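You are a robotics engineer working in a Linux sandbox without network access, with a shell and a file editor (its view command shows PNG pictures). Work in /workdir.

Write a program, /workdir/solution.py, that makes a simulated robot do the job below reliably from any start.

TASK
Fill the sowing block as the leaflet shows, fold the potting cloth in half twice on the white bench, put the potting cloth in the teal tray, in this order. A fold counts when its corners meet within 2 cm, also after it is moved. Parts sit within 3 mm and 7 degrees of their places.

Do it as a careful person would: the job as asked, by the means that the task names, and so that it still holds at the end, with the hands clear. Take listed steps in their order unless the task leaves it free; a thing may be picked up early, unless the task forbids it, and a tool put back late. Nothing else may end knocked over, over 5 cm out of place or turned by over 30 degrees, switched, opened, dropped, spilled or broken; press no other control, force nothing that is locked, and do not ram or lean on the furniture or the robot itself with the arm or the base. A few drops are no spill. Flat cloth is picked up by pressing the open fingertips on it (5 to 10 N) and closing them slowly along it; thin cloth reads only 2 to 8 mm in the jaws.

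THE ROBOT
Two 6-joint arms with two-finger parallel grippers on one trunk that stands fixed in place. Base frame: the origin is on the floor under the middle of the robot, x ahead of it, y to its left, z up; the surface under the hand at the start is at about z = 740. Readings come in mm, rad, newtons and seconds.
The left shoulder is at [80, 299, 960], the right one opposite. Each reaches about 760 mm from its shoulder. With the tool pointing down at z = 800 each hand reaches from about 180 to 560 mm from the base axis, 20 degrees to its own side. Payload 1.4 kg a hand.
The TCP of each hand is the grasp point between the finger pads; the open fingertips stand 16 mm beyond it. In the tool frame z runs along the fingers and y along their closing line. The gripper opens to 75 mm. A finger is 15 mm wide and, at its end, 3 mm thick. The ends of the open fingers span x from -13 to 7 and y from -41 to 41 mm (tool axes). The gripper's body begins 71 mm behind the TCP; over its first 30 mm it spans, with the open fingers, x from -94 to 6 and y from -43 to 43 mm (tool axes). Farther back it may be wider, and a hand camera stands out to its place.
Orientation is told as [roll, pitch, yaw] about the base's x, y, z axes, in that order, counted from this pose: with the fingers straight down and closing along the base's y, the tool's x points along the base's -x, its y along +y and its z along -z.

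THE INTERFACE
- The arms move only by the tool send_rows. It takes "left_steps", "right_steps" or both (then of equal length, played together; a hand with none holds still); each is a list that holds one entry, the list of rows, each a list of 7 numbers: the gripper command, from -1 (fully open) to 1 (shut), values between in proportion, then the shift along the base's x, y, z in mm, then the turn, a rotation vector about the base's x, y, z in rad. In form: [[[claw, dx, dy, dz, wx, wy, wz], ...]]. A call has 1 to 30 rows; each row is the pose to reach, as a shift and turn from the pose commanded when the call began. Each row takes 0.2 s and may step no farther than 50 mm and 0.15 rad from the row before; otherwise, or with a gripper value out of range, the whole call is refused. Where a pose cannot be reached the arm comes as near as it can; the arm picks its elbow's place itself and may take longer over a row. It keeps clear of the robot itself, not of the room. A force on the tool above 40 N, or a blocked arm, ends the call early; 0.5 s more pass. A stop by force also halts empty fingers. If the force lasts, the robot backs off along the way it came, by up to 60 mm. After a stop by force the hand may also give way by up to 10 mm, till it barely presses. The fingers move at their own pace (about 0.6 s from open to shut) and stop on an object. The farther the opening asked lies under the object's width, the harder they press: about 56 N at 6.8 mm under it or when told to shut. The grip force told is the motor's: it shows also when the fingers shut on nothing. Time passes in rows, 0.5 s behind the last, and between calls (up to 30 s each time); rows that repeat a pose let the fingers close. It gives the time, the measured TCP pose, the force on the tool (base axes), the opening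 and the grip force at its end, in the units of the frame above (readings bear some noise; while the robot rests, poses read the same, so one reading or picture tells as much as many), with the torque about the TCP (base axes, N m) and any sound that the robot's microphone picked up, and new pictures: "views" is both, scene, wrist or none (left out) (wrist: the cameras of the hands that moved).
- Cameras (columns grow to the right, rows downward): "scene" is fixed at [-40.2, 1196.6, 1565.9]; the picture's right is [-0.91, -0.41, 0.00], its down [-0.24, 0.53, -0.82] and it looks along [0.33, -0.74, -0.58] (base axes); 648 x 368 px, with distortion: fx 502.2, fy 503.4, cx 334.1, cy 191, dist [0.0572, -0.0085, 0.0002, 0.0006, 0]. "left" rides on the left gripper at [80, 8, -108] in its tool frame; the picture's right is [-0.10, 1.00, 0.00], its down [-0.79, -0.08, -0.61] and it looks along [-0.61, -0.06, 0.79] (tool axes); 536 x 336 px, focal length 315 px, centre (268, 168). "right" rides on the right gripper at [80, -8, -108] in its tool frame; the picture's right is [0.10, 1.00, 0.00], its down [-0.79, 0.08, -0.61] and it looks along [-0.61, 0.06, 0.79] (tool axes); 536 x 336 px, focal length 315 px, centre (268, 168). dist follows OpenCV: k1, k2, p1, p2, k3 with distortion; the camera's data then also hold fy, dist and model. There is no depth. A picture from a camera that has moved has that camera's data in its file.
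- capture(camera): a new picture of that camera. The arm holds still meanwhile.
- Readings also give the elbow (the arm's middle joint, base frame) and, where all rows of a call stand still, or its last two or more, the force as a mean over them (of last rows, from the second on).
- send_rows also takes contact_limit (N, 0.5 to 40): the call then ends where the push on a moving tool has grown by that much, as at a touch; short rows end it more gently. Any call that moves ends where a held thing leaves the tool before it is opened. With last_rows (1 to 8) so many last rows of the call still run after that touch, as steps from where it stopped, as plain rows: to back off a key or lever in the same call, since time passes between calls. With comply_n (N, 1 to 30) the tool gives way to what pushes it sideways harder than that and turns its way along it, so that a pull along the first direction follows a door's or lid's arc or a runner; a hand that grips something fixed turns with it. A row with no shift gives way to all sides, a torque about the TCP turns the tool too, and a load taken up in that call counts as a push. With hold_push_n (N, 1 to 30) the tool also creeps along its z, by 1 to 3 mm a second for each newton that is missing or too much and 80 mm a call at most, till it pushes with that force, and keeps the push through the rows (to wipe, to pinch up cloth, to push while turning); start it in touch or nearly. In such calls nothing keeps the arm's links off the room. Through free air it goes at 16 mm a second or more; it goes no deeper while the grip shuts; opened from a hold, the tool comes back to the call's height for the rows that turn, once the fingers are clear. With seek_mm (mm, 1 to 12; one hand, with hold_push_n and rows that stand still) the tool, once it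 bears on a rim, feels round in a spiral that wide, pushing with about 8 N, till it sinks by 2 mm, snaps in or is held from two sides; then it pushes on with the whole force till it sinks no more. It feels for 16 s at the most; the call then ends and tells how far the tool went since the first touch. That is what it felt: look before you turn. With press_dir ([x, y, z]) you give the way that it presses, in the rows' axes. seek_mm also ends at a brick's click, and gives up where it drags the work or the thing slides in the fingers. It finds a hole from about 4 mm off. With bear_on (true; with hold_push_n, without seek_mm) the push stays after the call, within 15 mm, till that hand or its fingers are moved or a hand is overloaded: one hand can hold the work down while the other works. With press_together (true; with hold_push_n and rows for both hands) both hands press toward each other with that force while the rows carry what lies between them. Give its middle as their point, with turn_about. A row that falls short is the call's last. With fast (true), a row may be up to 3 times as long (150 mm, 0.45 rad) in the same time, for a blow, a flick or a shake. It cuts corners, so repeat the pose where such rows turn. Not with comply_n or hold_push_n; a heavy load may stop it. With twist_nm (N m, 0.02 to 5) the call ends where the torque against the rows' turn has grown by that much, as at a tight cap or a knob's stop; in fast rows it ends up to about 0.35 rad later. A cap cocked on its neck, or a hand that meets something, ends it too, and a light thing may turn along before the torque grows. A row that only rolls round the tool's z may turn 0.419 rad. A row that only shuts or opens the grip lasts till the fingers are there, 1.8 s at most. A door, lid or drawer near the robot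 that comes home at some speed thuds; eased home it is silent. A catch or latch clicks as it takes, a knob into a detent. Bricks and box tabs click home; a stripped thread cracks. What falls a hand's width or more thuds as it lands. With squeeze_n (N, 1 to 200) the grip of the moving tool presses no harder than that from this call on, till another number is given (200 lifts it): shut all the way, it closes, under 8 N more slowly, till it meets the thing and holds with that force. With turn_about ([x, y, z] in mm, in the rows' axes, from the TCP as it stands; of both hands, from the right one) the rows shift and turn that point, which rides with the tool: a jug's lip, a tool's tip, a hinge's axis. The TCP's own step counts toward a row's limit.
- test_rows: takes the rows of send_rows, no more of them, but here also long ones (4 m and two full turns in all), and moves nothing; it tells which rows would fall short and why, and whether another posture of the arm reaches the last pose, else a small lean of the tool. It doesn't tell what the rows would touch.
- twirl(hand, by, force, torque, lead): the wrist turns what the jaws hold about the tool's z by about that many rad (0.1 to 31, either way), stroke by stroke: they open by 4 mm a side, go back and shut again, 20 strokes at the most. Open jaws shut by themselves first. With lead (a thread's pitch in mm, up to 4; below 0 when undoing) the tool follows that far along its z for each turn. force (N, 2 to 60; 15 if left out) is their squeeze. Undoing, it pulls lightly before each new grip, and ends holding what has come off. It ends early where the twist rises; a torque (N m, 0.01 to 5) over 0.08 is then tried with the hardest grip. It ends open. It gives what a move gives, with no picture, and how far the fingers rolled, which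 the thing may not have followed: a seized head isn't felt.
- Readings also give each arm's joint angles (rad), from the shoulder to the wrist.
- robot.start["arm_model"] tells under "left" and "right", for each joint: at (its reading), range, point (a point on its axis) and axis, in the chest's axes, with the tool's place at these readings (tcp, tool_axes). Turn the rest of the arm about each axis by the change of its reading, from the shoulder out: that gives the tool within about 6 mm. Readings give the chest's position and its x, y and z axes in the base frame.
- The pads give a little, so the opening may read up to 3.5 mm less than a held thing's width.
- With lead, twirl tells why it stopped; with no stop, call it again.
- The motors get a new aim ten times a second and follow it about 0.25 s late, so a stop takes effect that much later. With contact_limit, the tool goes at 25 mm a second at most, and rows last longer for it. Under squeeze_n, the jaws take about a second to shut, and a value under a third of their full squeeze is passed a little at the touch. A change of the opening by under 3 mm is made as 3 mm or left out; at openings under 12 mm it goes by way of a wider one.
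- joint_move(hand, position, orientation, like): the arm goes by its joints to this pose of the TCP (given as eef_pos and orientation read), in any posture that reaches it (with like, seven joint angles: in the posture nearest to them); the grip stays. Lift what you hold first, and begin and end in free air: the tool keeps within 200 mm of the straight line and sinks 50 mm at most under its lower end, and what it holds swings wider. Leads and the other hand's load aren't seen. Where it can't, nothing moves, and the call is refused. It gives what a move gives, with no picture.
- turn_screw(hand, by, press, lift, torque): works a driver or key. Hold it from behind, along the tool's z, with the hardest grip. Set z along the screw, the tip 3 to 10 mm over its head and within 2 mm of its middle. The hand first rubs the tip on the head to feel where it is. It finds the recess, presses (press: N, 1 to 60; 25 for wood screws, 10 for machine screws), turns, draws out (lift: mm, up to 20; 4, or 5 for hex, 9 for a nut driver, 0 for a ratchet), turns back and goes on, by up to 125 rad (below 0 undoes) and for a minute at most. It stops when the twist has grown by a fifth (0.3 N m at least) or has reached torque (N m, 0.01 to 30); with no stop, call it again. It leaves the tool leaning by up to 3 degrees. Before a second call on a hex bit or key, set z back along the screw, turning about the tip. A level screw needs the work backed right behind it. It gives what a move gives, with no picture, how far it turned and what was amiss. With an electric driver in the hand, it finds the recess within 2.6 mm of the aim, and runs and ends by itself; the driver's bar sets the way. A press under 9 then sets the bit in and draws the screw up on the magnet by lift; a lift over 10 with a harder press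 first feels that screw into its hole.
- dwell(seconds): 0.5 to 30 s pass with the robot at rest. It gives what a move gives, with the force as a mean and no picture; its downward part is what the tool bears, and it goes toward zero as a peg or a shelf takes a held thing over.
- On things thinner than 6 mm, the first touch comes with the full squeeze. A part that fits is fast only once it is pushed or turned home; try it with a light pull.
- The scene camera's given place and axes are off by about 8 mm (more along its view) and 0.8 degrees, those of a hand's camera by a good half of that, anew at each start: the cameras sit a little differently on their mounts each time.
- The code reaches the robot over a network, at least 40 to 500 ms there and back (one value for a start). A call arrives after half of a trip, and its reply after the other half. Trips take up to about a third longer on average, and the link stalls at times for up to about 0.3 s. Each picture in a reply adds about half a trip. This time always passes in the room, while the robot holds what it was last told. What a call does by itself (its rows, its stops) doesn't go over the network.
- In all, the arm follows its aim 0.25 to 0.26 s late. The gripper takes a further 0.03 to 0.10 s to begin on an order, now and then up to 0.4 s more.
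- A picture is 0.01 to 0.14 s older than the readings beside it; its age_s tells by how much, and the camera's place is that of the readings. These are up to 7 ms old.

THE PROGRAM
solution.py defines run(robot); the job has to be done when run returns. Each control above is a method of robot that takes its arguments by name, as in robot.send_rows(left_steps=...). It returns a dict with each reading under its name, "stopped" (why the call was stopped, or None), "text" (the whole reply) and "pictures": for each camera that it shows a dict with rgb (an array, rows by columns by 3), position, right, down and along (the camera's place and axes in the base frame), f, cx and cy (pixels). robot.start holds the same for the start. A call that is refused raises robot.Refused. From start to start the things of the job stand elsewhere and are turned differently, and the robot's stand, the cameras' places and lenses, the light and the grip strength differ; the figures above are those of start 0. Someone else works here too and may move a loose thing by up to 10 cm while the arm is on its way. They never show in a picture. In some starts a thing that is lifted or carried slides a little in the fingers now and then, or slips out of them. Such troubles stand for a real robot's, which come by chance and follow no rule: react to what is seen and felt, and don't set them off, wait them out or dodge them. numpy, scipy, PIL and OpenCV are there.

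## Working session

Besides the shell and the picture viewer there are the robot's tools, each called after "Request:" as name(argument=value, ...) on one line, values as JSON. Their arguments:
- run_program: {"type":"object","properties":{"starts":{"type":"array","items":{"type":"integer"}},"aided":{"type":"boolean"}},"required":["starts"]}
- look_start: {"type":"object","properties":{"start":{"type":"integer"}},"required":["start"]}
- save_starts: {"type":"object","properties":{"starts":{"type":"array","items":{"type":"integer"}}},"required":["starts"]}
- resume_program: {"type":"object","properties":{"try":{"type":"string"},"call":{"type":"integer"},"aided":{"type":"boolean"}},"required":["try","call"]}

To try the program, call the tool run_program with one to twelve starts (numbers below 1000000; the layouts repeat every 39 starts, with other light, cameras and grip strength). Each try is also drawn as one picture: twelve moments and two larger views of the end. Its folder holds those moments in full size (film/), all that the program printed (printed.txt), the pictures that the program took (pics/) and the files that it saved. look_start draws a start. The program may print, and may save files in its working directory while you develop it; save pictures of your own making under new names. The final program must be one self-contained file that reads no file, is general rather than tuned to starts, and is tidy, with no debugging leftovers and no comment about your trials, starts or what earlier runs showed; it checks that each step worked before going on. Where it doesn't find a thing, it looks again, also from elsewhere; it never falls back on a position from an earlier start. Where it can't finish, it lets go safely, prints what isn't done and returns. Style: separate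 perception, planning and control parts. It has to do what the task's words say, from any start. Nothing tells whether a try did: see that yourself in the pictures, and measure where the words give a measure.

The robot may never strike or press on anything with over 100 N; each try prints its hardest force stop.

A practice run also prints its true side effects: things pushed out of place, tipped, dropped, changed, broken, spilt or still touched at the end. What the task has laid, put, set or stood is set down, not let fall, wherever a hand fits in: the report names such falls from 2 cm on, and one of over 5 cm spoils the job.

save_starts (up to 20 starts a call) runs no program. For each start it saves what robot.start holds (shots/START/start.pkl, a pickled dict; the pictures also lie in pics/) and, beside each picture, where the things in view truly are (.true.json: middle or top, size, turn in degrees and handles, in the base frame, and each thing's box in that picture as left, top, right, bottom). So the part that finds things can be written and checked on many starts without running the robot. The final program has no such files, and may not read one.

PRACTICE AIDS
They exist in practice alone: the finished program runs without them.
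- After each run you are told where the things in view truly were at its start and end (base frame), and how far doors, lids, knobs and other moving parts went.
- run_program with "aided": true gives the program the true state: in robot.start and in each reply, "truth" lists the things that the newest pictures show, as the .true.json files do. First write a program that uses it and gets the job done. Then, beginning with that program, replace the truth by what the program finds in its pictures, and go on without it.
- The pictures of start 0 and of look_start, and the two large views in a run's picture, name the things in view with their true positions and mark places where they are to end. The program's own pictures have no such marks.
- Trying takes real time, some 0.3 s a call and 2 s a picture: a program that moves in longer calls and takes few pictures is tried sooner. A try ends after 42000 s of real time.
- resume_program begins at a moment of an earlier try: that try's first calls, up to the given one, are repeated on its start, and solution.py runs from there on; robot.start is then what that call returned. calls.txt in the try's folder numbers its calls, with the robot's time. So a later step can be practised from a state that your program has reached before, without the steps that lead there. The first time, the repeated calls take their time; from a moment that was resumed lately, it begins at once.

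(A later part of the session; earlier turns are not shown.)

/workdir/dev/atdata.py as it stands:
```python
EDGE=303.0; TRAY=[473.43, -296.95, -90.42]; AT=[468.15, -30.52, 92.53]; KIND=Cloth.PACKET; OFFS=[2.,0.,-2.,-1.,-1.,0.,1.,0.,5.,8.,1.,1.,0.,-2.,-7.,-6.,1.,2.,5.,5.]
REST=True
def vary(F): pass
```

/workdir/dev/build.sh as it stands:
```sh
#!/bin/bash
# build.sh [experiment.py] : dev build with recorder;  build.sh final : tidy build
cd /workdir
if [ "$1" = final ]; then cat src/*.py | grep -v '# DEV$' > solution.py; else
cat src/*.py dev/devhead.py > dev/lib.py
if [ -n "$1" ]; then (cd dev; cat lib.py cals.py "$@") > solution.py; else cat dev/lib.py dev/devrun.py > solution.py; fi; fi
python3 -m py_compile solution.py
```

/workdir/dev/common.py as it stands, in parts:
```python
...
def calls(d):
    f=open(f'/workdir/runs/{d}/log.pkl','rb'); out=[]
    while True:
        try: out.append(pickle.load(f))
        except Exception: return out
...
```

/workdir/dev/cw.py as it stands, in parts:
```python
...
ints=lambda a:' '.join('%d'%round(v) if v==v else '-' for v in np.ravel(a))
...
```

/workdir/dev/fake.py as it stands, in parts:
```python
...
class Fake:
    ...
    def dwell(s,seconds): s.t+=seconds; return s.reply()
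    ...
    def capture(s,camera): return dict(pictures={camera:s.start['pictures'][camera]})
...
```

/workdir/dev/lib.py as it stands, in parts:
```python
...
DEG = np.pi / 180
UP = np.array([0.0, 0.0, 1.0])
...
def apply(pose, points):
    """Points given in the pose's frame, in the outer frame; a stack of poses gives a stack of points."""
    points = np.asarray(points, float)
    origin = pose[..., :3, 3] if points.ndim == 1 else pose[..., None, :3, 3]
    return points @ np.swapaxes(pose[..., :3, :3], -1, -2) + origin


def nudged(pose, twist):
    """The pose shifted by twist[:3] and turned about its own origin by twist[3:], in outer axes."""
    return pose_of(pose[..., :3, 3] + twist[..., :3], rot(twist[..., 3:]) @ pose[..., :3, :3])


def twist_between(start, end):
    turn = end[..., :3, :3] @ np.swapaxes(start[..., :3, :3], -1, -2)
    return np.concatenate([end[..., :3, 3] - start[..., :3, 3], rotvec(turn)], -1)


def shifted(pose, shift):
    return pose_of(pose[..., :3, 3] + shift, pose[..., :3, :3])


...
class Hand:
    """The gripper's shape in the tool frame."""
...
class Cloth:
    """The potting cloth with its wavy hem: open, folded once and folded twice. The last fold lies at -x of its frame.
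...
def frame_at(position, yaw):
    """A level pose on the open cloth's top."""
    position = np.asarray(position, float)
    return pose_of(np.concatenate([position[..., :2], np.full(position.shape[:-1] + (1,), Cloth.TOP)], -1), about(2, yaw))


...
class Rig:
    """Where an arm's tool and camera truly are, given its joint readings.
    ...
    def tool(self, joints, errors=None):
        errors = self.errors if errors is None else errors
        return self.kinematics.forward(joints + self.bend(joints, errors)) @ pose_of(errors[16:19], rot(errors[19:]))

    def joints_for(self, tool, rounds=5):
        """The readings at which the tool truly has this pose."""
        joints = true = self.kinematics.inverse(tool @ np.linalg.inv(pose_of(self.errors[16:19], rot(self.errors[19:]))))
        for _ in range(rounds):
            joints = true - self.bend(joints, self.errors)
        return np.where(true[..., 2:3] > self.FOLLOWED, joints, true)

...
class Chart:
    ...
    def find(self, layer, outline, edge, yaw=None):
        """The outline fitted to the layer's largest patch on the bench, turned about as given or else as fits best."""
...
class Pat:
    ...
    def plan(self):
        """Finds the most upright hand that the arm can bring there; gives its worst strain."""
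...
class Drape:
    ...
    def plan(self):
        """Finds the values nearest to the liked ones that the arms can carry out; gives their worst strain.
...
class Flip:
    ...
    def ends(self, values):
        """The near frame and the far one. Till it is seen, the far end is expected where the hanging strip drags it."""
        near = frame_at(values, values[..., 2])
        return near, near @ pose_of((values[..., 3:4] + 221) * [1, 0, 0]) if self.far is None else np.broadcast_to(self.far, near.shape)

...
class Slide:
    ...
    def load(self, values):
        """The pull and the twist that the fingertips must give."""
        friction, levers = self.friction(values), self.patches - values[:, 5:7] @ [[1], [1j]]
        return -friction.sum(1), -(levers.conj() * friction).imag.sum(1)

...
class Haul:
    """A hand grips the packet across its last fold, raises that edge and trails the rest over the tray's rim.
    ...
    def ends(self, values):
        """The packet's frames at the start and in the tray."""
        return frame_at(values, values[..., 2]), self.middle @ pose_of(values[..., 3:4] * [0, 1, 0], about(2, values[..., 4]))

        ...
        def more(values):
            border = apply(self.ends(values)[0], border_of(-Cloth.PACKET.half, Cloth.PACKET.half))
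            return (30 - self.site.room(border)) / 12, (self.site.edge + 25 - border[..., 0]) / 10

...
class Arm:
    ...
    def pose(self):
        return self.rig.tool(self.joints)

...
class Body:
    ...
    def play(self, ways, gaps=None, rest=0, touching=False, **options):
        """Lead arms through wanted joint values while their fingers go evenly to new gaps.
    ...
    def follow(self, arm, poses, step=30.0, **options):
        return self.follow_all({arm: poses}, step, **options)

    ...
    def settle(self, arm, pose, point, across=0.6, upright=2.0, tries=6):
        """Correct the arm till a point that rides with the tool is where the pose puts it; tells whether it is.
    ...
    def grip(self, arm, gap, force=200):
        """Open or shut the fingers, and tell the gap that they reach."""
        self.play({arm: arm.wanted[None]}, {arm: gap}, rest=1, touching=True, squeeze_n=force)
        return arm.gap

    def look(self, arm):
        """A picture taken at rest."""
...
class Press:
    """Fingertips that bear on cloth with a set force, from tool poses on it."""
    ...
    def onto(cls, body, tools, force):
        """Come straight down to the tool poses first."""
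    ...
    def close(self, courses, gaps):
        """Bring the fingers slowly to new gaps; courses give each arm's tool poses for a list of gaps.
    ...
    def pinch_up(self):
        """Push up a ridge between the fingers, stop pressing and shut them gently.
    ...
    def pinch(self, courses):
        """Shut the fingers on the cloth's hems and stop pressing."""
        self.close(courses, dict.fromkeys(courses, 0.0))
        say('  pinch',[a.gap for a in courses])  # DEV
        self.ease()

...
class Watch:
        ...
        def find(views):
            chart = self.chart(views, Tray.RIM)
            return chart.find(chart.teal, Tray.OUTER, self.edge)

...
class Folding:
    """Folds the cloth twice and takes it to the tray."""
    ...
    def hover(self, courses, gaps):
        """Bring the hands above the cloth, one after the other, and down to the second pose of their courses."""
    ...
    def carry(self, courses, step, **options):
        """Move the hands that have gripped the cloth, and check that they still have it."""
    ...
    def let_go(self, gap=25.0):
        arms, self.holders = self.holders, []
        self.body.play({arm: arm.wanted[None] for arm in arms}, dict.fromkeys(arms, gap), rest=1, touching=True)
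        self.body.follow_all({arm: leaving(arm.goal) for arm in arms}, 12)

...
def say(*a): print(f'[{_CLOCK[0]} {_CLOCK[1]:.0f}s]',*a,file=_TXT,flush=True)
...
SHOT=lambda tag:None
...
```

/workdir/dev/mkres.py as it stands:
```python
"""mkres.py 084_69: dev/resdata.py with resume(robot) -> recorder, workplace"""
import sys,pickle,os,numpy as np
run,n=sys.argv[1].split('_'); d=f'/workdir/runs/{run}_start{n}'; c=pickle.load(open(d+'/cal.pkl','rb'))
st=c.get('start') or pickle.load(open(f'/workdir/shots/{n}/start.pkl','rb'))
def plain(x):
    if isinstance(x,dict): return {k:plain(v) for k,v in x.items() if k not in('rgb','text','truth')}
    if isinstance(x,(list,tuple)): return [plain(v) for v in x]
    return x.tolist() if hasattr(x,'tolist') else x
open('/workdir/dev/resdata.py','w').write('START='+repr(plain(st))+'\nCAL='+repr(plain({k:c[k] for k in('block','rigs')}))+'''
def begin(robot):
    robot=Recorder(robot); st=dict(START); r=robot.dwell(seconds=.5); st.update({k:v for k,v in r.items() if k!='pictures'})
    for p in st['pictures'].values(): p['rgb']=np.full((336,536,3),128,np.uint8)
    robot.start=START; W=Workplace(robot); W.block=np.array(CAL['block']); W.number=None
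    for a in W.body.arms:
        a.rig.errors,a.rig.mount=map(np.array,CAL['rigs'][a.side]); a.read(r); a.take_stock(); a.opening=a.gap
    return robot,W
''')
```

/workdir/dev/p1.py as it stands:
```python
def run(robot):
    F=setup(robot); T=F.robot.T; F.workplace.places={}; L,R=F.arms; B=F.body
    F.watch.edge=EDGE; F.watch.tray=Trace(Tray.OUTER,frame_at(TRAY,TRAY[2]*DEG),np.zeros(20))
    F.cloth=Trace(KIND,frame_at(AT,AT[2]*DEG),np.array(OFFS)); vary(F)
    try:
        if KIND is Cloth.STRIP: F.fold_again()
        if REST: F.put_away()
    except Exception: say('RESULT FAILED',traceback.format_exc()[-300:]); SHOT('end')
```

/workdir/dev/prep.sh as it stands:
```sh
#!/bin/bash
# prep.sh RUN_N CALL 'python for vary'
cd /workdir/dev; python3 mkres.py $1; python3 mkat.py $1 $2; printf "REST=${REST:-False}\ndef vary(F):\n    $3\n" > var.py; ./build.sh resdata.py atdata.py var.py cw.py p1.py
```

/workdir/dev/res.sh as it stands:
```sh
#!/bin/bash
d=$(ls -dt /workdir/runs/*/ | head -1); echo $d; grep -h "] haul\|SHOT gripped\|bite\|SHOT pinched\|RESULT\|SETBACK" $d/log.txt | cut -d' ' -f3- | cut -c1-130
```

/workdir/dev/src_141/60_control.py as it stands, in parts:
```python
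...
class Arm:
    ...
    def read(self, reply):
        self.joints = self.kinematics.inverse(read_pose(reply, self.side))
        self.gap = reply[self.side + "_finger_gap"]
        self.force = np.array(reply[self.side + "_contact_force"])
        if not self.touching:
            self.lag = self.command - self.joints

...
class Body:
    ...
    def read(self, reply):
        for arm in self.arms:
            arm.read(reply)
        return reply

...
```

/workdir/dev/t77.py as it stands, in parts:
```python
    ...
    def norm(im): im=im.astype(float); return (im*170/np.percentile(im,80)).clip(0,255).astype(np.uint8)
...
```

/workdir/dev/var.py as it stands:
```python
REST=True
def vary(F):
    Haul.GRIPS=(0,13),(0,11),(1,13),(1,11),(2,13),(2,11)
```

```bash
cd /workdir; grep -v "^$" src/64_press.py; grep -n "^class Pinch" -A32 src/46_folds.py | cut -d- -f2- | grep -v "^$"; grep -n "    def closing" -A8 src/46_folds.py | cut -d- -f2-;  grep "PINCHES =" -A2 src/46_folds.py; sed -n '/^class Haul/,$p' src/46_folds.py | tail -22; tail -8 runs/143_start338/log.txt | cut -c1-200
```

```text
class Press:
    """Fingertips that bear on cloth with a set force, from tool poses on it."""
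    NARROW, SQUEEZE = 18.0, 7.0
    def __init__(self, body, tools, force):
        self.body, self.force = body, force
        self.joints = {arm: arm.rig.joints_for(tool) for arm, tool in tools.items()}
        self.bear(force, rest=2)
    @classmethod
    def onto(cls, body, tools, force):
        """Come straight down to the tool poses first."""
        above = {arm: shifted(tool, 10 * UP) for arm, tool in tools.items()}
        body.follow_all({arm: [tool] for arm, tool in above.items()}, 10, rest=1)
        for arm, tool in above.items():
            body.settle(arm, tool, Hand.TIP * UP, 1.0, 4)
        body.follow_all({arm: [tool] for arm, tool in tools.items()}, 6, touching=True)
        return cls(body, tools, force)
    def bear(self, force, gaps=None, rest=0):
        ways = {arm: np.linspace(arm.wanted, joints + arm.bearing(joints, force), 6)[1:] for arm, joints in self.joints.items()}
        self.body.play(ways, gaps, rest, touching=True)
    def drag(self, arm, tools):
        way = arm.rig.joints_for(tools)
        done = self.body.play({arm: way + arm.bearing(way, self.force)}, rest=2, touching=True)
        self.joints[arm] = way[-1] if done else arm.joints
        return done
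    def slide(self, arm, tools):
        """Take the cloth along through closely spaced tool poses, and on by what the friction has held the soft arm back."""
        if self.drag(arm, tools):
            short = (apply(tools[-1], Hand.TIP * UP) - apply(arm.pose, Hand.TIP * UP)) * [1, 1, 0]
            say('  short',short)  # DEV
            self.drag(arm, shifted(tools[-1], np.outer([0.3, 0.6, 0.9], np.clip(short, -20, 20))))
    def close(self, courses, gaps):
        """Bring the fingers slowly to new gaps; courses give each arm's tool poses for a list of gaps.
        The cloth shifts in the fingers as it buckles, which may end a call; then they go on.
        """
        for _ in range(4):
            count = max(1, int(max(abs(arm.opening - gap) for arm, gap in gaps.items()) / 4))
            ways = {arm: arm.rig.joints_for(courses[arm](np.linspace(arm.opening, gap, count + 1)[1:])) for arm, gap in gaps.items()}
            done = self.body.play({arm: way + arm.bearing(way, self.force) for arm, way in ways.items()}, gaps, 3, True, squeeze_n=200)
            self.joints.update({arm: arm.rig.joints_for(courses[arm]([gap if done else arm.gap]))[0] for arm, gap in gaps.items()})
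            if done:
                break
            self.bear(self.force, {arm: arm.gap for arm in gaps}, rest=1)
    def pinch_up(self):
        """Push up a ridge between the fingers, stop pressing and shut them gently.
        Cloth that is still pinned under a fingertip would jump out of the shutting jaws and throw up a wrinkle.
        """
        standing = {arm: lambda gaps, tool=arm.rig.tool(joints): np.tile(tool, (len(gaps), 1, 1)) for arm, joints in self.joints.items()}
        self.close(standing, dict.fromkeys(self.joints, self.NARROW))
        self.ease()
        for _ in range(3):
            if self.body.play({arm: arm.wanted[None] for arm in self.joints}, dict.fromkeys(self.joints, 0.0), 3, True, squeeze_n=self.SQUEEZE):
                break
        say('  pinch',[a.gap for a in self.joints])  # DEV
    def pinch(self, courses):
        """Shut the fingers on the cloth's hems and stop pressing."""
        self.close(courses, dict.fromkeys(courses, 0.0))
        say('  pinch',[a.gap for a in courses])  # DEV
        self.ease()
    def ease(self):
        """Stop pressing, and stay over the spot where friction has held the fingertips."""
        for arm, joints in self.joints.items():
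            tool = arm.rig.tool(joints)
            self.joints[arm] = arm.rig.joints_for(shifted(tool, (apply(arm.pose, Hand.TIP * UP) - apply(tool, Hand.TIP * UP)) * [1, 1, 0]))
        self.bear(0.0)
192:class Pinch:
    """How a hand takes the strip's end. Its inner finger stands still on the cloth while the outer one closes on it.
    outer is where that finger starts, counted from the hem, and drop how much lower it runs; inset is counted from
    the strip's side, and slack is how far the hand then gives way toward the other.
    """
    facing: int
    gap: float
    outer: float
    drop: float
    inset: float
    slack: float
    tilt: float
    @property
    def inner(self):
        return self.outer + self.gap
class Flip:
    """The second fold: both hands take the strip's near end, draw it up and lay it over onto the far end.
    The left hand has the open corner, the right one grips beside the first fold. Their outer fingers start on the
    bench and push the hems ahead of them, so that both layers buckle into the jaws. This takes up a little more of the
    upper layer, which would slip if the strip were dragged at once, so the end is first peeled up. After the laying
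    the outer fingers stroke the pinched end out and press it down.
    The frames of the two ends lie at their open corners, with x away from the robot. The values of a plan are the
    near frame's place and yaw, the x in it where the end hangs, and for both hands the turn, lean and tilt at the
    pinch, in the hang and at the end.
    """
268:    def closing(self, hand, gaps):
        """The planned tool poses on the cloth at these gaps."""
        start, end = self.stations[hand][[self.ON, self.SHUT]]
        return self.tools(self.values, hand, end + np.outer(np.asarray(gaps) / self.PINCHES[hand].gap, start - end))

    def strains(self, values):
        tools = [self.tools(values, hand) for hand in (0, 1)]
        parts, joints = zip(*(self.site.strains(rig, course, self.OPENING) for rig, course in zip(self.rigs, tools)))
        arms = room_between(*(arm_balls(rig.kinematics, way) for rig, way in zip(self.rigs, joints)))
    PINCHES = (Pinch(-1, 46, -6.8, 1.3, 16, 0, 22 * DEG), Pinch(1, 44, -5, 0, 23, 6, 12 * DEG))
    BITE, BITE_LEEWAY = np.array([36.0, 18.0]), np.array([1.7, 3.6])
    FORCE, CREEP, OVERSHOOT, ASIDE, OPENING = 15.0, 4.0, 9.0, 1.5, 30.0
            dislikes = np.c_[(values - liked) / leeway, (values[:, 6] - values[:, 5]) / (15 * DEG), bends / [15 * DEG, 8 * DEG, 25]]
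            return stacked([self.strains(values), *more(values)]), dislikes

        liked, leeway = np.r_[self.start, 0, 0, 0, 0, self.LEAN, 28 * DEG], np.r_[150, 500, 5, 6, np.array([6, 25, 25, 3, 10]) * DEG]
        seed = np.r_[place_of(self.middle @ pose_of([255, 0, 0])), liked[3:]]
        self.values = liked.copy()
        seeds = seed, seed + leeway * [0, 0, 0, 0, 0, 1, 1, 0, -1]
        self.values[free], strain = best_values(rate, [seed[free] for seed in seeds], np.r_[30, 30, 0.2, leeway[3:]][free])
        return strain

    def plan(self):
        """For the packet as it lies."""
        return self.solve(np.arange(3, 9), lambda values: [])

    def best_place(self):
        """The packet's place and yaw where the haul works best."""
        def more(values):
            border = apply(self.ends(values)[0], border_of(-Cloth.PACKET.half, Cloth.PACKET.half))
            return (30 - self.site.room(border)) / 12, (self.site.edge + 25 - border[..., 0]) / 10

        self.solve(np.arange(9), more)
        return self.values[:3]
[153 1304s] RESULT FAILED ", line 1899, in play
    reply = self.robot.send_rows(views="none", **steps, **options)
  File "solution.py", line 2843, in call
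    if _CLOCK[1]>LIMIT[0]: LIMIT[0]=1e9; raise TimeoutError('dev limit')
                                         ^^^^^^^^^^^^^^^^^^^^^^^^^^^^^^^
TimeoutError: dev limit

[155 1305s] SHOT end 155 391,-8,5 396,1,1 394,1,3 402,1,6 top 54 g 30.4 0.0
```

```bash
cd /workdir/dev; cat cw.py | head -30 | cut -c1-220; cat > h1.py <<'E'
def fence(d=24,out=-12,lean=4,force=8,z=-1,endlean=15,last=0):
    g=d-out; Haul.GAP=g; Haul.LEAN=lean*DEG; Haul.OPENING=30; e=d-11
    Haul.STATIONS=np.array([[0,out,110,g,0],[0,out,45,g,0],[0,out,z,g,0],[0,d,z+1,0,0],[0,d-20,65,0,.1],[1,76+e,65,0,.5],[1,-30+e,65,0,.9],[1,-68+e,30,0,1],[1,-72+e,12,0,1]],float)
    Haul.GRIPS=((0,12),)
    def haul(self,haul):
        arm,tools=self.workplace.right,haul.tools(haul.values)
        self.hover({arm:tools[:haul.ON]},[haul.GAP])
        on,shut=tools[[haul.ON,haul.SHUT]]
        press=Press.onto(self.body,{arm:on},force)
        self.body.look(arm); SHOT('beak')
        course={arm:lambda gaps:nudged(shut,np.outer(np.asarray(gaps)/g,twist_between(shut,on)))}
        if last:
            press.close(course,{arm:last}); self.body.look(arm); SHOT('beak2'); press.NARROW=last; press.pinch_up()
        else: press.pinch(course)
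        self.holders=[arm]; self.body.look(arm); SHOT('gripped')
        self.carry({arm:tools[haul.RAISED:haul.OVER]},12,touching=True)
        self.body.look(arm); SHOT('raised')
        self.carry({arm:tools[haul.OVER:]},12)
        self.body.look(arm); SHOT('in')
        self.let_go(haul.OPENING)
    Folding.haul=haul
E
sed -i 's/var.py cw.py p1.py/var.py h1.py cw.py p1.py/' prep.sh; sed -i 's/SHOT gripped/SHOT [bgr]\\|SHOT patted/' res.sh; REST=True ./prep.sh 120_338 669 'fence()'
```

```text
FARM={16:(309.1,319.4),55:(306.4,332.4),94:(301.1,256.2),133:(279.7,277.1),172:(293.9,264.8),211:(303.7,253.7),250:(324.6,272.0)}
ints=lambda a:' '.join('%d'%round(v) if v==v else '-' for v in np.ravel(a))
def setup(robot):
    global SHOT
    robot,W=begin(robot); F=Folding(W); T=robot.T; F.robot=robot
    F.number=next((k for k,v in FARM.items() if np.abs(np.array(robot.start['left_eef_pos'][:2])-v).max()<1.5),W.number)
    W.places={p:pose_of([*T[p.name]['centre'][:2],BENCH]) for p in PARTS if p.name in T}; init=Site.__init__
    def site(s,*a):
        init(s,*a); s.boxes['block']=(s.boxes['block'][0],np.r_[Block.HALF,15]); s.boxes.update({p.name:(P,np.array([16,16,80])) for p,P in W.places.items() if P[1,3]<260})
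    Site.__init__=site
    def shot(tag):
        W.body.read(robot.dwell(seconds=.5)); robot.capture(camera='scene'); t=T['potting cloth']; C=np.array(t['own_corners']); n=_CLOCK[0]
        if tag in('gathered','pinched','hang','laid','gripped','in','beak','under','over','press','push'):
            for a in W.body.arms: robot.capture(camera=a.side)
        say('SHOT',tag,n,' '.join('%d,%d,%d'%tuple(c-[0,0,740]) for c in C),'top',int(t['top_z']-740),'g',W.left.gap,W.right.gap)
        if tag in('start','slid','fold','tray'):
            c=F.cloth; D=apply(np.linalg.inv(c.frame),C)[:,:2]; kind={Cloth.OPEN:'O',Cloth.STRIP:'S',Cloth.PACKET:'P'}[c.outline]
            d=lambda i,j:np.linalg.norm(C[i]-C[j]); sp=0 if kind=='O' else max(d(0,3),d(1,2)) if kind=='S' else max(d(i,j) for i in range(4) for j in range(4))
            say('RESULT',kind,tag,round(sp),'at',ints(place_of(c.frame)/[1,1,DEG]),'|',' '.join('%d,%d'%tuple(np.round(p)) for p in D)); say('OFFS',kind,' | '.join(map(ints,c.offsets.reshape(4,5))))
    SHOT=shot; return F
def run(robot):
    F=setup(robot); v=dict(V.get(F.number,{})); say('RESULT',v); vary(F,v)
    try: F.fold_once(); F.fold_again(); F.put_away()
    except Exception: say('RESULT FAILED',traceback.format_exc()[-300:]); SHOT('end')
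```

Request:
resume_program(try="120_start338", call=669, aided=true)

```text
start 338: the program ran to its end; ended at 1219 s after 114 calls; force stops 0; side effects: none; picture: runs/144_start338/film.png
truly, at the start (base frame, mm): sowing block middle [670.0, 392.0, 754.0], turned -77.0 degrees; red seed tube middle [422.0, 353.0, 769.0], turned 99.0 degrees; yellow seed tube middle [535.0, 335.0, 769.0], turned -48.0 degrees; blue seed tube middle [477.0, 586.0, 769.0], turned 129.0 degrees; green seed tube middle [358.0, 495.0, 769.0], turned -179.0 degrees; purple seed tube middle [336.0, 143.0, 769.0], turned -19.0 degrees; soil tamper middle [442.0, 436.0, 775.0], turned -124.0 degrees; dust blower middle [525.0, 467.0, 782.0], turned -64.0 degrees; leaf brush middle [401.0, 277.0, 781.0], turned 61.0 degrees; dropper bottle middle [413.0, 550.0, 780.0], turned 178.0 degrees; seedling dibber middle [473.0, 296.0, 784.0], turned -129.0 degrees; potting cloth middle [560.0, 10.0, 741.0], its own corners [[373.0, 165.0, 742.0], [396.0, -158.0, 741.0], [739.0, -139.0, 741.0], [715.0, 184.0, 741.0]], 100% lying open; white bench top [648.0, 50.0, 740.0], turned -90.0 degrees; teal tray top [475.0, -295.0, 744.0], turned -91.0 degrees; teal tray middle [475.0, -295.0, 752.0], turned -91.0 degrees
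truly, at the end (base frame, mm): sowing block middle [670.0, 392.0, 754.0], turned -77.0 degrees; red seed tube middle [678.0, 498.0, 779.0], turned 99.0 degrees; yellow seed tube middle [689.0, 448.0, 779.0], turned -9.0 degrees; blue seed tube middle [698.0, 398.0, 779.0], turned 123.0 degrees; green seed tube middle [711.0, 349.0, 779.0], turned 153.0 degrees; purple seed tube middle [722.0, 298.0, 779.0], turned 30.0 degrees; soil tamper middle [619.0, 485.0, 785.0], turned -115.0 degrees; dust blower middle [630.0, 435.0, 792.0], turned -70.0 degrees; leaf brush middle [640.0, 385.0, 791.0], turned 83.0 degrees; dropper bottle middle [652.0, 336.0, 790.0], turned 146.0 degrees; seedling dibber middle [663.0, 286.0, 794.0], turned -130.0 degrees; potting cloth middle [478.0, -286.0, 748.0], its own corners [[398.0, -223.0, 760.0], [411.0, -192.0, 745.0], [410.0, -192.0, 747.0], [423.0, -197.0, 758.0]], 28% lying open; white bench top [648.0, 50.0, 740.0], turned -90.0 degrees; teal tray top [475.0, -299.0, 744.0], turned -91.0 degrees; teal tray middle [475.0, -299.0, 752.0], turned -91.0 degrees
```

```bash
cd /workdir/dev; ./res.sh; cat pv.py; ls ../runs/144_start338/pics | grep png | tr '\n' ' '
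```

```text
/workdir/runs/144_start338/
haul 0.2 [468, -31, 93, 0, 0, 1, 2, 4, 25]
SHOT beak 21 387,41,13 385,46,1 383,47,3 394,47,13 top 37 g 30.4 35.6
SHOT gripped 29 386,26,15 387,45,1 385,45,3 395,45,13 top 38 g 30.4 0.0
SETBACK the cloth is not in the fingers
haul 0.2 [469, -32, 91, 0, 0, 1, 2, 4, 25]
SHOT beak 67 384,29,15 387,45,1 385,46,3 395,46,13 top 33 g 30.4 36.7
SHOT gripped 75 385,25,15 387,42,1 386,43,3 398,43,13 top 32 g 30.4 2.0
SHOT raised 82 392,3,15 393,21,1 391,22,3 404,21,13 top 75 g 30.4 2.0
RESULT P tray 37 at 477 -285 80 | 48,89 80,81 80,82 77,68
SHOT patted 114 398,-223,20 411,-192,5 410,-192,7 423,-197,18 top 28 g 30.4 0.0
"""pv.py RUN_N pic ... : the program's own pictures in a grid"""
from common import *; import sys,glob
run=sys.argv[1].replace('_','_start'); ims=[]
for n in sys.argv[2:]:
    f=glob.glob(f'/workdir/runs/{run}/pics/{int(n):03d}_*.png')[0]
    ims.append(label(cv2.resize(cv2.imread(f)[...,::-1].copy(),(536,336)),n))
save('a.png',grid(ims,3))
724_right.png 728_right.png 731_right.png 734_right.png 738_right.png 743_right.png 745_scene.png 746_left.png 747_right.png 751_right.png 753_scene.png 754_left.png 755_right.png 758_scene.png 765_right.png 768_right.png 771_right.png 774_right.png 777_right.png 780_right.png 784_right.png 789_right.png 791_scene.png 792_left.png 793_right.png 797_right.png 799_scene.png 800_left.png 801_right.png 804_right.png 806_scene.png 809_right.png 811_scene.png 812_left.png 813_right.png 818_right.png 821_right.png 825_right.png 827_scene.png 830_right.png 833_right.png 836_right.png 838_scene.png 
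```

```bash
cd /workdir/dev; python3 pv.py 144_338 738 743 751 789 797 804
```

```text
(no output)
```

View /workdir/view/a.png

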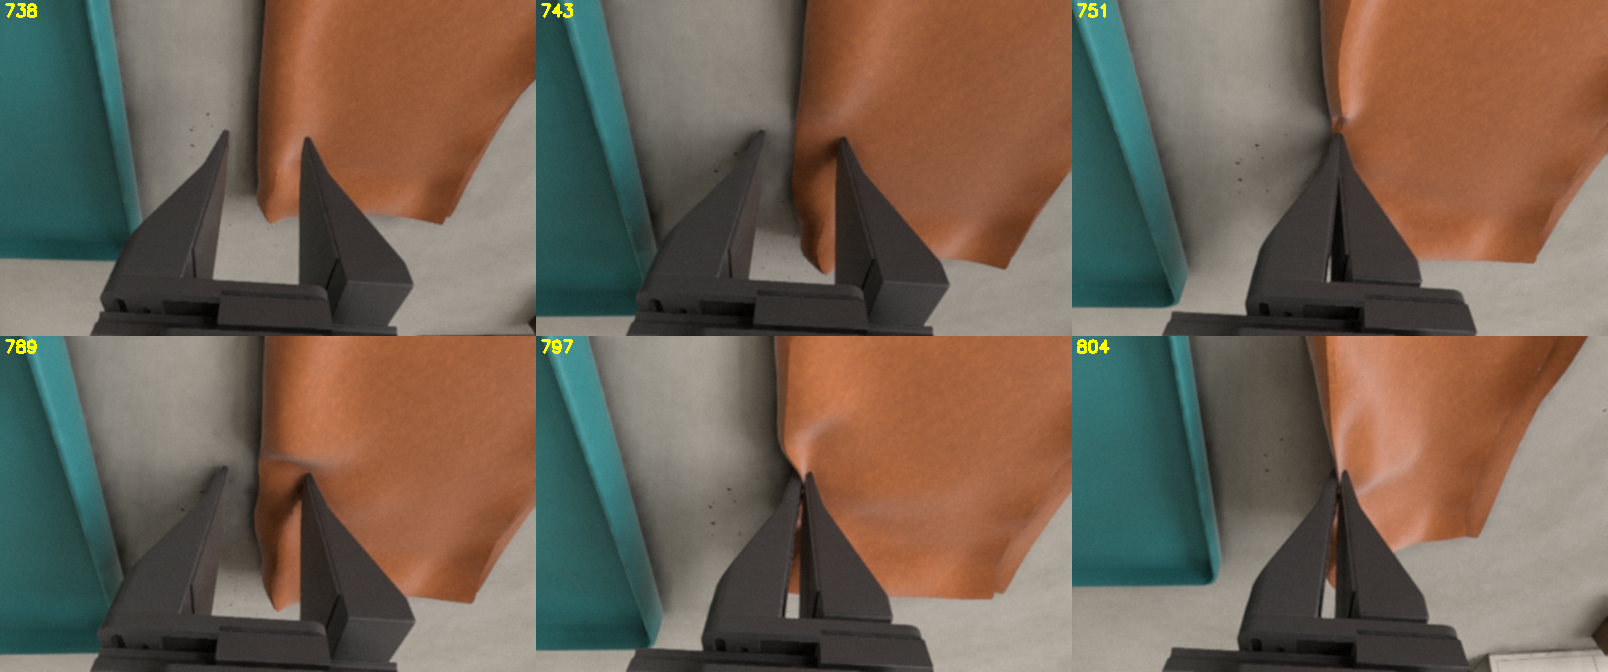

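```bash
cd /workdir/dev; grep -n "    def grip" -A10 ../src/60_control.py | cut -d- -f2-; grep -l "the cloth is not in the fingers" ../runs/1[0-4]*/log.txt | cut -c9-22 | tr '\n' ' '; cat > /tmp/c2.py <<'E'
from off import *
import re
np.set_printoptions(precision=1,suppress=True,linewidth=170)
for run in ['120_start338','131_start410','141_start429','139_start421','131_start401','120_start345','141_start428','141_start430','141_start431','141_start433','141_start434','141_start438']:
    t=open(f'/workdir/runs/{run}/log.txt').read(); L=calls(run); c=pickle.load(open(f'/workdir/runs/{run}/cal.pkl','rb'))
    rig=Rig(L[0][2],'right'); rig.errors=c['rigs']['right'][0]
    for m in re.finditer(r'haul \S+ \[(.*?)\]\n(?:(?!.*haul).*\n)*?.*SHOT beak (\d+)',t):
        n=int(m[2]); v=[float(x) for x in m[1].split(',')]; Fr=np.linalg.inv(frame_at(v,v[2]*DEG)); o=[]
        for i in range(n,n+3):
            r=L[i][2]; T=Fr@rig.tool(np.delete(r['right_joint angles'],2)); g=r['right_finger_gap']
            tips=apply(T,np.array([[0,-g/2,16],[0,g/2,16]])); lo=tips[tips[:,0].argmin()]
            o.append(f"g {g:4.1f} x {lo[0]+Cloth.PACKET.half[0]:5.1f} z {lo[2]:4.1f} fz {r['right_contact_force'][2]:4.1f}")
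        print(run[-3:],' | '.join(o))
E
PYTHONPATH=.:$PYTHONPATH python3 /tmp/c2.py
```

```text
161:    def grip(self, arm, gap, force=200):
        """Open or shut the fingers, and tell the gap that they reach."""
        self.play({arm: arm.wanted[None]}, {arm: gap}, rest=1, touching=True, squeeze_n=force)
        return arm.gap

    def look(self, arm):
        """A picture taken at rest."""
        for _ in range(3):
            before = arm.pose
            self.read(self.robot.dwell(seconds=0.5))
            if np.abs(twist_between(before, arm.pose) * [1, 1, 1, 150, 150, 150]).max() < 1.0:
143_start338/l 144_start338/l 338 g 42.2 x -280.5 z  9.6 fz  3.3 | g  0.0 x -249.5 z -18.1 fz  1.2 | g  0.0 x -249.5 z -18.1 fz  1.5
338 g 42.0 x -276.5 z  5.8 fz  1.9 | g  0.0 x -247.6 z -18.9 fz  2.4 | g  0.0 x -247.6 z -18.9 fz  2.3
338 g 42.0 x -269.2 z  4.4 fz  2.1 | g  0.0 x -242.7 z -20.4 fz  2.8 | g  0.0 x -242.7 z -20.4 fz  2.3
338 g 41.9 x -263.3 z  5.4 fz  2.2 | g  1.8 x -240.7 z -18.9 fz  2.2 | g  1.8 x -240.1 z -18.6 fz  3.8
410 g 42.0 x -281.5 z 19.6 fz  2.2 | g  0.3 x -250.8 z -6.5 fz  2.3 | g  0.3 x -250.8 z -6.5 fz  2.4
410 g 42.0 x -274.7 z 13.6 fz  1.4 | g  0.0 x -248.6 z -11.7 fz  2.3 | g  0.0 x -248.6 z -11.7 fz  1.2
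410 g 42.0 x -269.2 z 11.5 fz  1.0 | g  0.0 x -244.4 z -14.2 fz  2.4 | g  0.0 x -244.4 z -14.2 fz  2.3
410 g 42.3 x -262.4 z  9.0 fz  1.4 | g  4.2 x -243.5 z -15.1 fz  3.2 | g  4.2 x -243.5 z -15.1 fz  4.0
429 g 42.6 x -209.3 z 55.6 fz  1.4 | g  0.0 x -176.3 z 33.2 fz -0.1 | g  0.0 x -176.3 z 33.2 fz  0.8
429 g 43.0 x -206.1 z 52.0 fz  1.5 | g  0.0 x -174.7 z 25.4 fz  2.8 | g  0.0 x -174.7 z 25.4 fz  2.1
429 g 43.0 x -194.1 z 38.2 fz  1.5 | g  0.0 x -166.6 z  9.3 fz  2.7 | g  0.0 x -166.6 z  9.3 fz  2.0
429 g 42.0 x -183.5 z 27.9 fz  1.4 | g  2.9 x -162.4 z -0.5 fz  2.2 | g  1.8 x -159.4 z -1.9 fz  2.4
421 g 42.9 x -238.8 z 27.0 fz  2.7 | g  0.0 x -210.5 z -1.7 fz  1.9 | g  0.0 x -210.5 z -1.7 fz  2.2
421 g 41.5 x -234.5 z 20.0 fz  0.9 | g  2.9 x -207.4 z -10.1 fz  2.8 | g  1.8 x -205.2 z -11.0 fz  3.8
401 g 41.9 x -234.0 z  8.6 fz  3.2 | g  0.0 x -204.6 z -15.4 fz  0.3 | g  0.0 x -204.3 z -15.7 fz  0.8
401 g 42.2 x -219.3 z -1.4 fz -0.1 | g  2.8 x -193.5 z -26.6 fz  1.4 | g  2.2 x -193.1 z -26.9 fz  2.5
345 g 41.9 x -272.5 z 28.0 fz  2.9 | g  0.0 x -244.1 z  1.2 fz  1.9 | g  0.0 x -244.1 z  1.2 fz  1.8
345 g 42.6 x -264.2 z 20.4 fz  0.9 | g  3.8 x -237.5 z -11.1 fz  3.2 | g  2.6 x -236.8 z -11.3 fz  2.6
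428 g 42.2 x -274.5 z  0.5 fz  1.3 | g  4.1 x -241.8 z -21.5 fz -0.1 | g  2.7 x -240.5 z -22.3 fz  3.6
430 g 42.3 x -227.2 z  8.2 fz  2.4 | g  3.6 x -200.9 z -15.7 fz  2.4 | g  2.2 x -200.1 z -16.7 fz  2.9
431 g 43.0 x -261.2 z  3.5 fz -0.2 | g  3.6 x -232.3 z -16.8 fz  1.9 | g  3.6 x -232.3 z -16.8 fz  2.4
433 g 40.5 x -253.7 z -4.1 fz  1.2 | g  3.6 x -227.6 z -21.6 fz  0.5 | g  2.2 x -226.8 z -21.6 fz  0.8
434 g 41.8 x -285.2 z 12.8 fz  1.0 | g  3.8 x -248.8 z -3.2 fz  2.5 | g  3.8 x -248.8 z -3.2 fz  1.6
438 g 42.3 x -282.0 z -0.2 fz  1.6 | g  2.7 x -245.9 z -23.6 fz  1.4 | g  2.9 x -245.9 z -24.3 fz  2.7
```

```bash
cd /workdir/dev; sed -i "s/rig=Rig(L\[0\]\[2\],'right'); rig.errors/W=Workplace(Fake(L[0][2])); rig=W.right.rig; rig.errors/; s/T=Fr@rig.tool(np.delete(r\['right_joint angles'\],2))/W.body.read(r); T=Fr@W.right.pose/; s/range(n,n+3)/range(n,n+2)/" /tmp/c2.py; sed -i 's/ fz {r\[.right_contact_force.\]\[2\]:4.1f}"/ up {tips[tips[:,0].argmax(),::2]+[Cloth.PACKET.half[0],0]}"/' /tmp/c2.py; PYTHONPATH=.:$PYTHONPATH python3 /tmp/c2.py; grep -n "PACKET =\|TOP =" ../src/10_things.py; grep -n "def frame_at" -A4 ../src/*.py | cut -d- -f3-; for r in 120_start338 131_start410 141_start429 139_start421 131_start401 120_start345 141_start428 141_start430 141_start431 141_start433 141_start434 141_start438; do echo $r $(grep "RESULT P slid\|RESULT P fold" -A1 ../runs/$r/log.txt | tail -2 | cut -d' ' -f5-); done
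```

```text
338 g 42.2 x -25.7 z  4.9 up [ 7.6 31. ] | g  0.0 x   9.9 z  6.6 up [9.9 6.6]
338 g 42.0 x -19.2 z  5.0 up [13.4 31.6] | g  0.0 x  13.5 z  6.4 up [13.5  6.4]
338 g 42.0 x -10.4 z  5.0 up [22.  31.8] | g  0.0 x  18.4 z  6.9 up [18.4  6.9]
338 g 41.9 x  -4.7 z  4.9 up [27.7 31.5] | g  1.8 x  20.5 z 10.6 up [21.8 11.8]
410 g 42.0 x -27.3 z  2.7 up [ 6.  28.3] | g  0.3 x   9.3 z  3.8 up [9.5 4. ]
410 g 42.0 x -18.4 z  3.3 up [14.4 29.6] | g  0.0 x  12.2 z  4.2 up [12.2  4.2]
410 g 42.0 x -12.0 z  3.4 up [20.4 30. ] | g  0.0 x  16.9 z  4.9 up [16.9  4.9]
410 g 42.3 x  -4.0 z  2.9 up [28.5 29.9] | g  4.2 x  17.6 z  4.8 up [20.8  7.6]
429 g 42.6 x -28.0 z  3.5 up [ 5.2 30.2] | g  0.0 x  10.0 z  4.9 up [10.   4.9]
429 g 43.0 x -17.7 z  3.7 up [15.2 31.4] | g  0.0 x  16.0 z  4.8 up [16.   4.8]
429 g 43.0 x  -9.9 z  4.1 up [22.8 32. ] | g  0.0 x  19.5 z  5.2 up [19.5  5.2]
429 g 42.0 x  -2.6 z  4.1 up [29.5 31.2] | g  2.9 x  20.1 z  7.0 up [22.2  8.9]
421 g 42.9 x -27.9 z  3.6 up [ 5.3 30.6] | g  0.0 x   7.5 z  3.7 up [7.5 3.7]
421 g 41.5 x -19.8 z  3.7 up [11.9 30.4] | g  2.9 x  14.4 z  7.6 up [16.6  9.5]
401 g 41.9 x -28.8 z  5.8 up [ 3.9 32. ] | g  0.0 x   5.4 z  7.8 up [5.4 7.8]
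401 g 42.2 x -15.3 z  6.5 up [16.9 33.8] | g  2.8 x  16.4 z 11.1 up [18.5 12.9]
345 g 41.9 x -27.6 z  1.9 up [ 5.6 27.6] | g  0.0 x   8.3 z  3.5 up [8.3 3.5]
345 g 42.6 x -15.4 z  3.0 up [17.5 30. ] | g  3.8 x  17.2 z  4.8 up [20.1  7.3]
428 g 42.2 x -24.0 z  4.1 up [ 8.7 30.8] | g  4.1 x  14.2 z  7.7 up [17.4 10.3]
430 g 42.3 x -27.9 z  4.4 up [ 5.1 30.8] | g  3.6 x   9.5 z  7.9 up [12.3 10.2]
431 g 43.0 x -28.2 z  3.5 up [ 4.9 30.9] | g  3.6 x   9.9 z  7.2 up [12.6  9.5]
433 g 40.5 x -24.1 z  4.8 up [ 7.8 29.8] | g  3.6 x  11.6 z  9.3 up [14.4 11.6]
434 g 41.8 x -27.8 z  4.2 up [ 5.2 29.9] | g  3.8 x  11.3 z  7.8 up [14.3 10.1]
438 g 42.3 x -26.5 z  2.6 up [ 6.2 29.5] | g  2.7 x  12.4 z 11.1 up [14.5 12.9]
75:    TOP = BENCH + HEIGHT
134:    TOP = BENCH + 1
138:    PACKET = Outline([81, 85], height=30)
../src/10_things.py:150:def frame_at(position, yaw):
    """A level pose on the open cloth's top."""
    position = np.asarray(position, float)
    return pose_of(np.concatenate([position[..., :2], np.full(position.shape[:-1] + (1,), Cloth.TOP)], -1), about(2, yaw))

120_start338 slid 15 at 468 -31 93 | 76,78 80,80 81,82 81,71 2 0 -2 -1 -1 | 0 1 0 5 8 | 1 1 0 -2 -7 | -6 1 2 5 5
131_start410 slid 14 at 441 -68 90 | 75,81 76,79 81,81 80,78 2 1 -1 -2 0 | -1 0 -1 3 5 | 1 3 0 -4 -14 | - -3 -1 5 4
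141_start429 slid 17 at 302 -153 124 | 73,83 78,78 80,79 78,75 2 1 -1 0 -1 | 0 -1 0 4 6 | 2 2 1 -3 -5 | -2 -1 2 6 7
139_start421 slid 14 at 382 -137 109 | 76,84 75,79 80,80 82,76 1 1 -2 -1 -1 | 0 -1 1 4 8 | 0 3 1 -5 -11 | - -2 2 6 7
131_start401 slid 20 at 510 -170 111 | 69,81 75,82 80,84 78,79 3 2 -1 -1 -1 | -1 -1 0 4 7 | 4 4 1 -3 -6 | -4 -2 2 6 6
120_start345 slid 14 at 401 -138 87 | 73,83 76,79 79,83 79,77 2 1 -1 -1 0 | 0 0 -1 4 8 | 2 3 1 -3 -7 | -7 0 1 3 3
141_start428 slid 15 at 581 -142 87 | 76,91 73,84 77,87 79,86 -1 -2 -3 -2 -2 | 3 1 - 4 6 | -1 0 -3 -8 -19 | - 2 2 4 5
141_start430 slid 16 at 420 -209 99 | 78,81 74,82 75,84 79,75 1 0 -3 -1 -1 | 0 1 -1 2 4 | -1 2 1 -3 -8 | -9 1 2 3 2
141_start431 slid 25 at 483 -87 104 | 56,89 70,85 72,88 76,83 2 -1 -5 -2 -4 | -1 2 0 3 2 | -2 0 1 -5 -13 | -25 3 3 2 1
141_start433 slid 14 at 571 -135 100 | 71,88 74,83 78,86 76,80 1 0 -3 -3 -3 | 0 0 0 4 5 | -1 1 -1 -4 -10 | -12 2 2 4 4
141_start434 slid 15 at 611 -153 71 | 74,87 72,83 75,86 76,84 1 -2 -4 -2 -2 | -1 1 1 2 2 | -2 1 0 -5 -10 | - 0 1 3 2
141_start438 slid 13 at 536 -90 82 | 74,87 73,81 77,83 76,82 1 0 -2 -2 -1 | 1 0 1 5 7 | 0 1 0 -3 -7 | -6 3 3 5 4
```

```bash
cd /workdir/dev; cat >> h1.py <<'E'
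def beaks(F,*tries):
    """tries: (start shift, end x, end z, aside); quick, without finding"""
    def tell(tag):
        F.body.read(F.robot.dwell(seconds=.5)); F.robot.capture(camera='right'); t=F.robot.T['potting cloth']; C=np.array(t['own_corners'])
        D=apply(np.linalg.inv(F.cloth.frame),C); say('RESULT',tag,'g',F.arms[1].gap,'c1',ints(D[1,:2]),'|',' | '.join(ints((D[k]-D[1])) for k in(0,3,2)),'top',int(t['top_z']-740))
    def put_away(self):
        for a,x,z,y,*more in tries:
            haul=Haul(self.watch.site,self.rigs[1],self.cloth); haul.stations[haul.ON,1]+=a; haul.stations[haul.SHUT,1:3]=x,z; haul.aside=y
            if more: haul.stations[haul.ON,2]=more[0]
            haul.plan(); arm,tools=self.workplace.right,haul.tools(haul.values); B=self.body
            if np.linalg.norm(arm.pose[:3,3]-tools[1,:3,3])>30: self.hover({arm:tools[:haul.ON]},[haul.GAP])
            on,shut=tools[[haul.ON,haul.SHUT]]
            B.follow(arm,[shifted(on,5*UP)],10,rest=1); B.settle(arm,shifted(on,5*UP),Hand.TIP*UP,1.5,2); B.follow(arm,[on],5,touching=True)
            closing=nudged(on,np.outer(np.linspace(.1,1,10),twist_between(on,shut)))
            B.play({arm:arm.rig.joints_for(closing)},{arm:0.},rest=4,touching=True,squeeze_n=5); g=arm.gap
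            tip=apply(np.linalg.inv(self.cloth.frame@haul.fold)@arm.pose,Hand.TIP*UP)
            B.grip(arm,0.); tell(f'{(a,x,z,y)} tip {ints(tip)} soft {g}')
            if arm.gap<1:
                B.grip(arm,haul.GAP); B.follow(arm,tools[1:2],10); continue
            self.holders=[arm]; self.carry({arm:tools[haul.RAISED:haul.OVER]},12); self.carry({arm:tools[haul.OVER:]},12); self.let_go(haul.OPENING)
            self.find(frame=haul.ends(haul.values)[1]); tell('end'); return
    Folding.put_away=put_away
E
REST=True ./prep.sh 120_338 669 'beaks(F,(0,11,8,0),(0,11,13,0),(4,15,9,0),(4,15,14,0))'
```

```text
(no output)
```

Request:
resume_program(try="120_start338", call=669, aided=true)

```text
start 338: the program ran to its end; ended at 1129 s after 40 calls; force stops 0; side effects: none; picture: runs/145_start338/film.png
truly, at the start (base frame, mm): sowing block middle [670.0, 392.0, 754.0], turned -77.0 degrees; red seed tube middle [422.0, 353.0, 769.0], turned 99.0 degrees; yellow seed tube middle [535.0, 335.0, 769.0], turned -48.0 degrees; blue seed tube middle [477.0, 586.0, 769.0], turned 129.0 degrees; green seed tube middle [358.0, 495.0, 769.0], turned -179.0 degrees; purple seed tube middle [336.0, 143.0, 769.0], turned -19.0 degrees; soil tamper middle [442.0, 436.0, 775.0], turned -124.0 degrees; dust blower middle [525.0, 467.0, 782.0], turned -64.0 degrees; leaf brush middle [401.0, 277.0, 781.0], turned 61.0 degrees; dropper bottle middle [413.0, 550.0, 780.0], turned 178.0 degrees; seedling dibber middle [473.0, 296.0, 784.0], turned -129.0 degrees; potting cloth middle [560.0, 10.0, 741.0], its own corners [[373.0, 165.0, 742.0], [396.0, -158.0, 741.0], [739.0, -139.0, 741.0], [715.0, 184.0, 741.0]], 100% lying open; white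 bench top [648.0, 50.0, 740.0], turned -90.0 degrees; teal tray top [475.0, -295.0, 744.0], turned -91.0 degrees; teal tray middle [475.0, -295.0, 752.0], turned -91.0 degrees
truly, at the end (base frame, mm): sowing block middle [670.0, 392.0, 754.0], turned -77.0 degrees; red seed tube middle [678.0, 498.0, 779.0], turned 99.0 degrees; yellow seed tube middle [689.0, 448.0, 779.0], turned -9.0 degrees; blue seed tube middle [698.0, 398.0, 779.0], turned 123.0 degrees; green seed tube middle [711.0, 349.0, 779.0], turned 153.0 degrees; purple seed tube middle [722.0, 298.0, 779.0], turned 30.0 degrees; soil tamper middle [619.0, 485.0, 785.0], turned -115.0 degrees; dust blower middle [630.0, 435.0, 792.0], turned -70.0 degrees; leaf brush middle [640.0, 385.0, 791.0], turned 83.0 degrees; dropper bottle middle [652.0, 336.0, 790.0], turned 146.0 degrees; seedling dibber middle [663.0, 286.0, 794.0], turned -130.0 degrees; potting cloth middle [467.0, -28.0, 745.0], its own corners [[387.0, 42.0, 754.0], [385.0, 47.0, 741.0], [383.0, 47.0, 743.0], [394.0, 47.0, 753.0]], 27% lying open; white bench top [648.0, 50.0, 740.0], turned -90.0 degrees; teal tray middle [475.0, -295.0, 752.0], turned -91.0 degrees
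```

```bash
cd /workdir/dev; ./res.sh; REST=True ./prep.sh 141_429 593 'beaks(F,(0,11,8,0),(0,11,13,0),(4,15,9,0),(4,15,14,0))'
```

```text
/workdir/runs/145_start338/
RESULT (0, 11, 8, 0) tip 11 0 10 soft 0.0 g 0.0 c1 80 80 | -4 -2 12 | 1 -9 12 | 1 2 2 top 28
RESULT (0, 11, 13, 0) tip 11 -1 15 soft 0.8 g 0.8 c1 80 80 | -4 -2 12 | 1 -9 12 | 1 2 2 top 26
RESULT (4, 15, 9, 0) tip 15 0 13 soft 0.0 g 0.0 c1 81 80 | -5 -2 12 | 0 -9 12 | 0 2 2 top 26
RESULT (4, 15, 14, 0) tip 15 -1 17 soft 0.4 g 0.4 c1 81 80 | -5 -2 13 | 0 -9 12 | 0 2 2 top 25
```

Request:
resume_program(try="141_start429", call=593, aided=true)

```text
start 429: the program ran to its end; ended at 1158 s after 27 calls; force stops 0; side effects: none; picture: runs/146_start429/film.png
truly, at the start (base frame, mm): sowing block middle [530.0, 283.0, 754.0], turned -99.0 degrees; red seed tube middle [191.0, 462.0, 769.0], turned -167.0 degrees; yellow seed tube middle [397.0, 317.0, 769.0], turned -154.0 degrees; blue seed tube middle [355.0, 449.0, 769.0], turned -170.0 degrees; green seed tube middle [283.0, 448.0, 769.0], turned 57.0 degrees; purple seed tube middle [215.0, 168.0, 769.0], turned -139.0 degrees; soil tamper middle [362.0, 390.0, 775.0], turned -76.0 degrees; dust blower middle [307.0, 318.0, 782.0], turned -17.0 degrees; leaf brush middle [243.0, 263.0, 781.0], turned 118.0 degrees; dropper bottle middle [183.0, 348.0, 780.0], turned -24.0 degrees; seedling dibber middle [330.0, 560.0, 784.0], turned -169.0 degrees; potting cloth middle [420.0, -24.0, 741.0], its own corners [[226.0, 123.0, 742.0], [262.0, -198.0, 741.0], [603.0, -166.0, 741.0], [563.0, 148.0, 756.0]], 100% lying open; white bench top [498.0, 0.0, 740.0], turned -90.0 degrees; sowing leaflet middle [726.0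, 281.0, 873.0], turned -92.0 degrees
truly, at the end (base frame, mm): sowing block middle [530.0, 283.0, 754.0], turned -99.0 degrees; red seed tube middle [576.0, 379.0, 779.0], turned -99.0 degrees; yellow seed tube middle [569.0, 330.0, 779.0], turned -104.0 degrees; blue seed tube middle [561.0, 278.0, 779.0], turned 131.0 degrees; soil tamper middle [515.0, 389.0, 785.0], turned -72.0 degrees; dust blower middle [509.0, 338.0, 792.0], turned -26.0 degrees; leaf brush middle [501.0, 289.0, 791.0], turned -101.0 degrees; potting cloth middle [457.0, -371.0, 750.0], its own corners [[347.0, -351.0, 762.0], [353.0, -349.0, 745.0], [349.0, -345.0, 747.0], [353.0, -346.0, 760.0]], 27% lying open; white bench top [498.0, 0.0, 740.0], turned -90.0 degrees; teal tray middle [461.0, -373.0, 752.0], turned -58.0 degrees; potted blunt-leaved haworthia middle [778.0, -340.0, 778.0], turned -95.0 degrees; potted olive haworthia middle [763.0, -435.0, 787.0], turned -88.0 degrees; potted sparse haworthia middle [778.0, -530.0, 782.0], turned -81.0 degrees
```

```bash
cd /workdir/dev; ./res.sh
```

```text
/workdir/runs/146_start429/
RESULT (0, 11, 8, 0) tip 12 -1 12 soft 2.0 g 1.4 c1 79 77 | -4 6 15 | -1 -1 15 | 2 2 2 top 40
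RESULT end g 0.0 c1 73 81 | 1 6 17 | 3 -1 15 | 5 2 2 top 46
```

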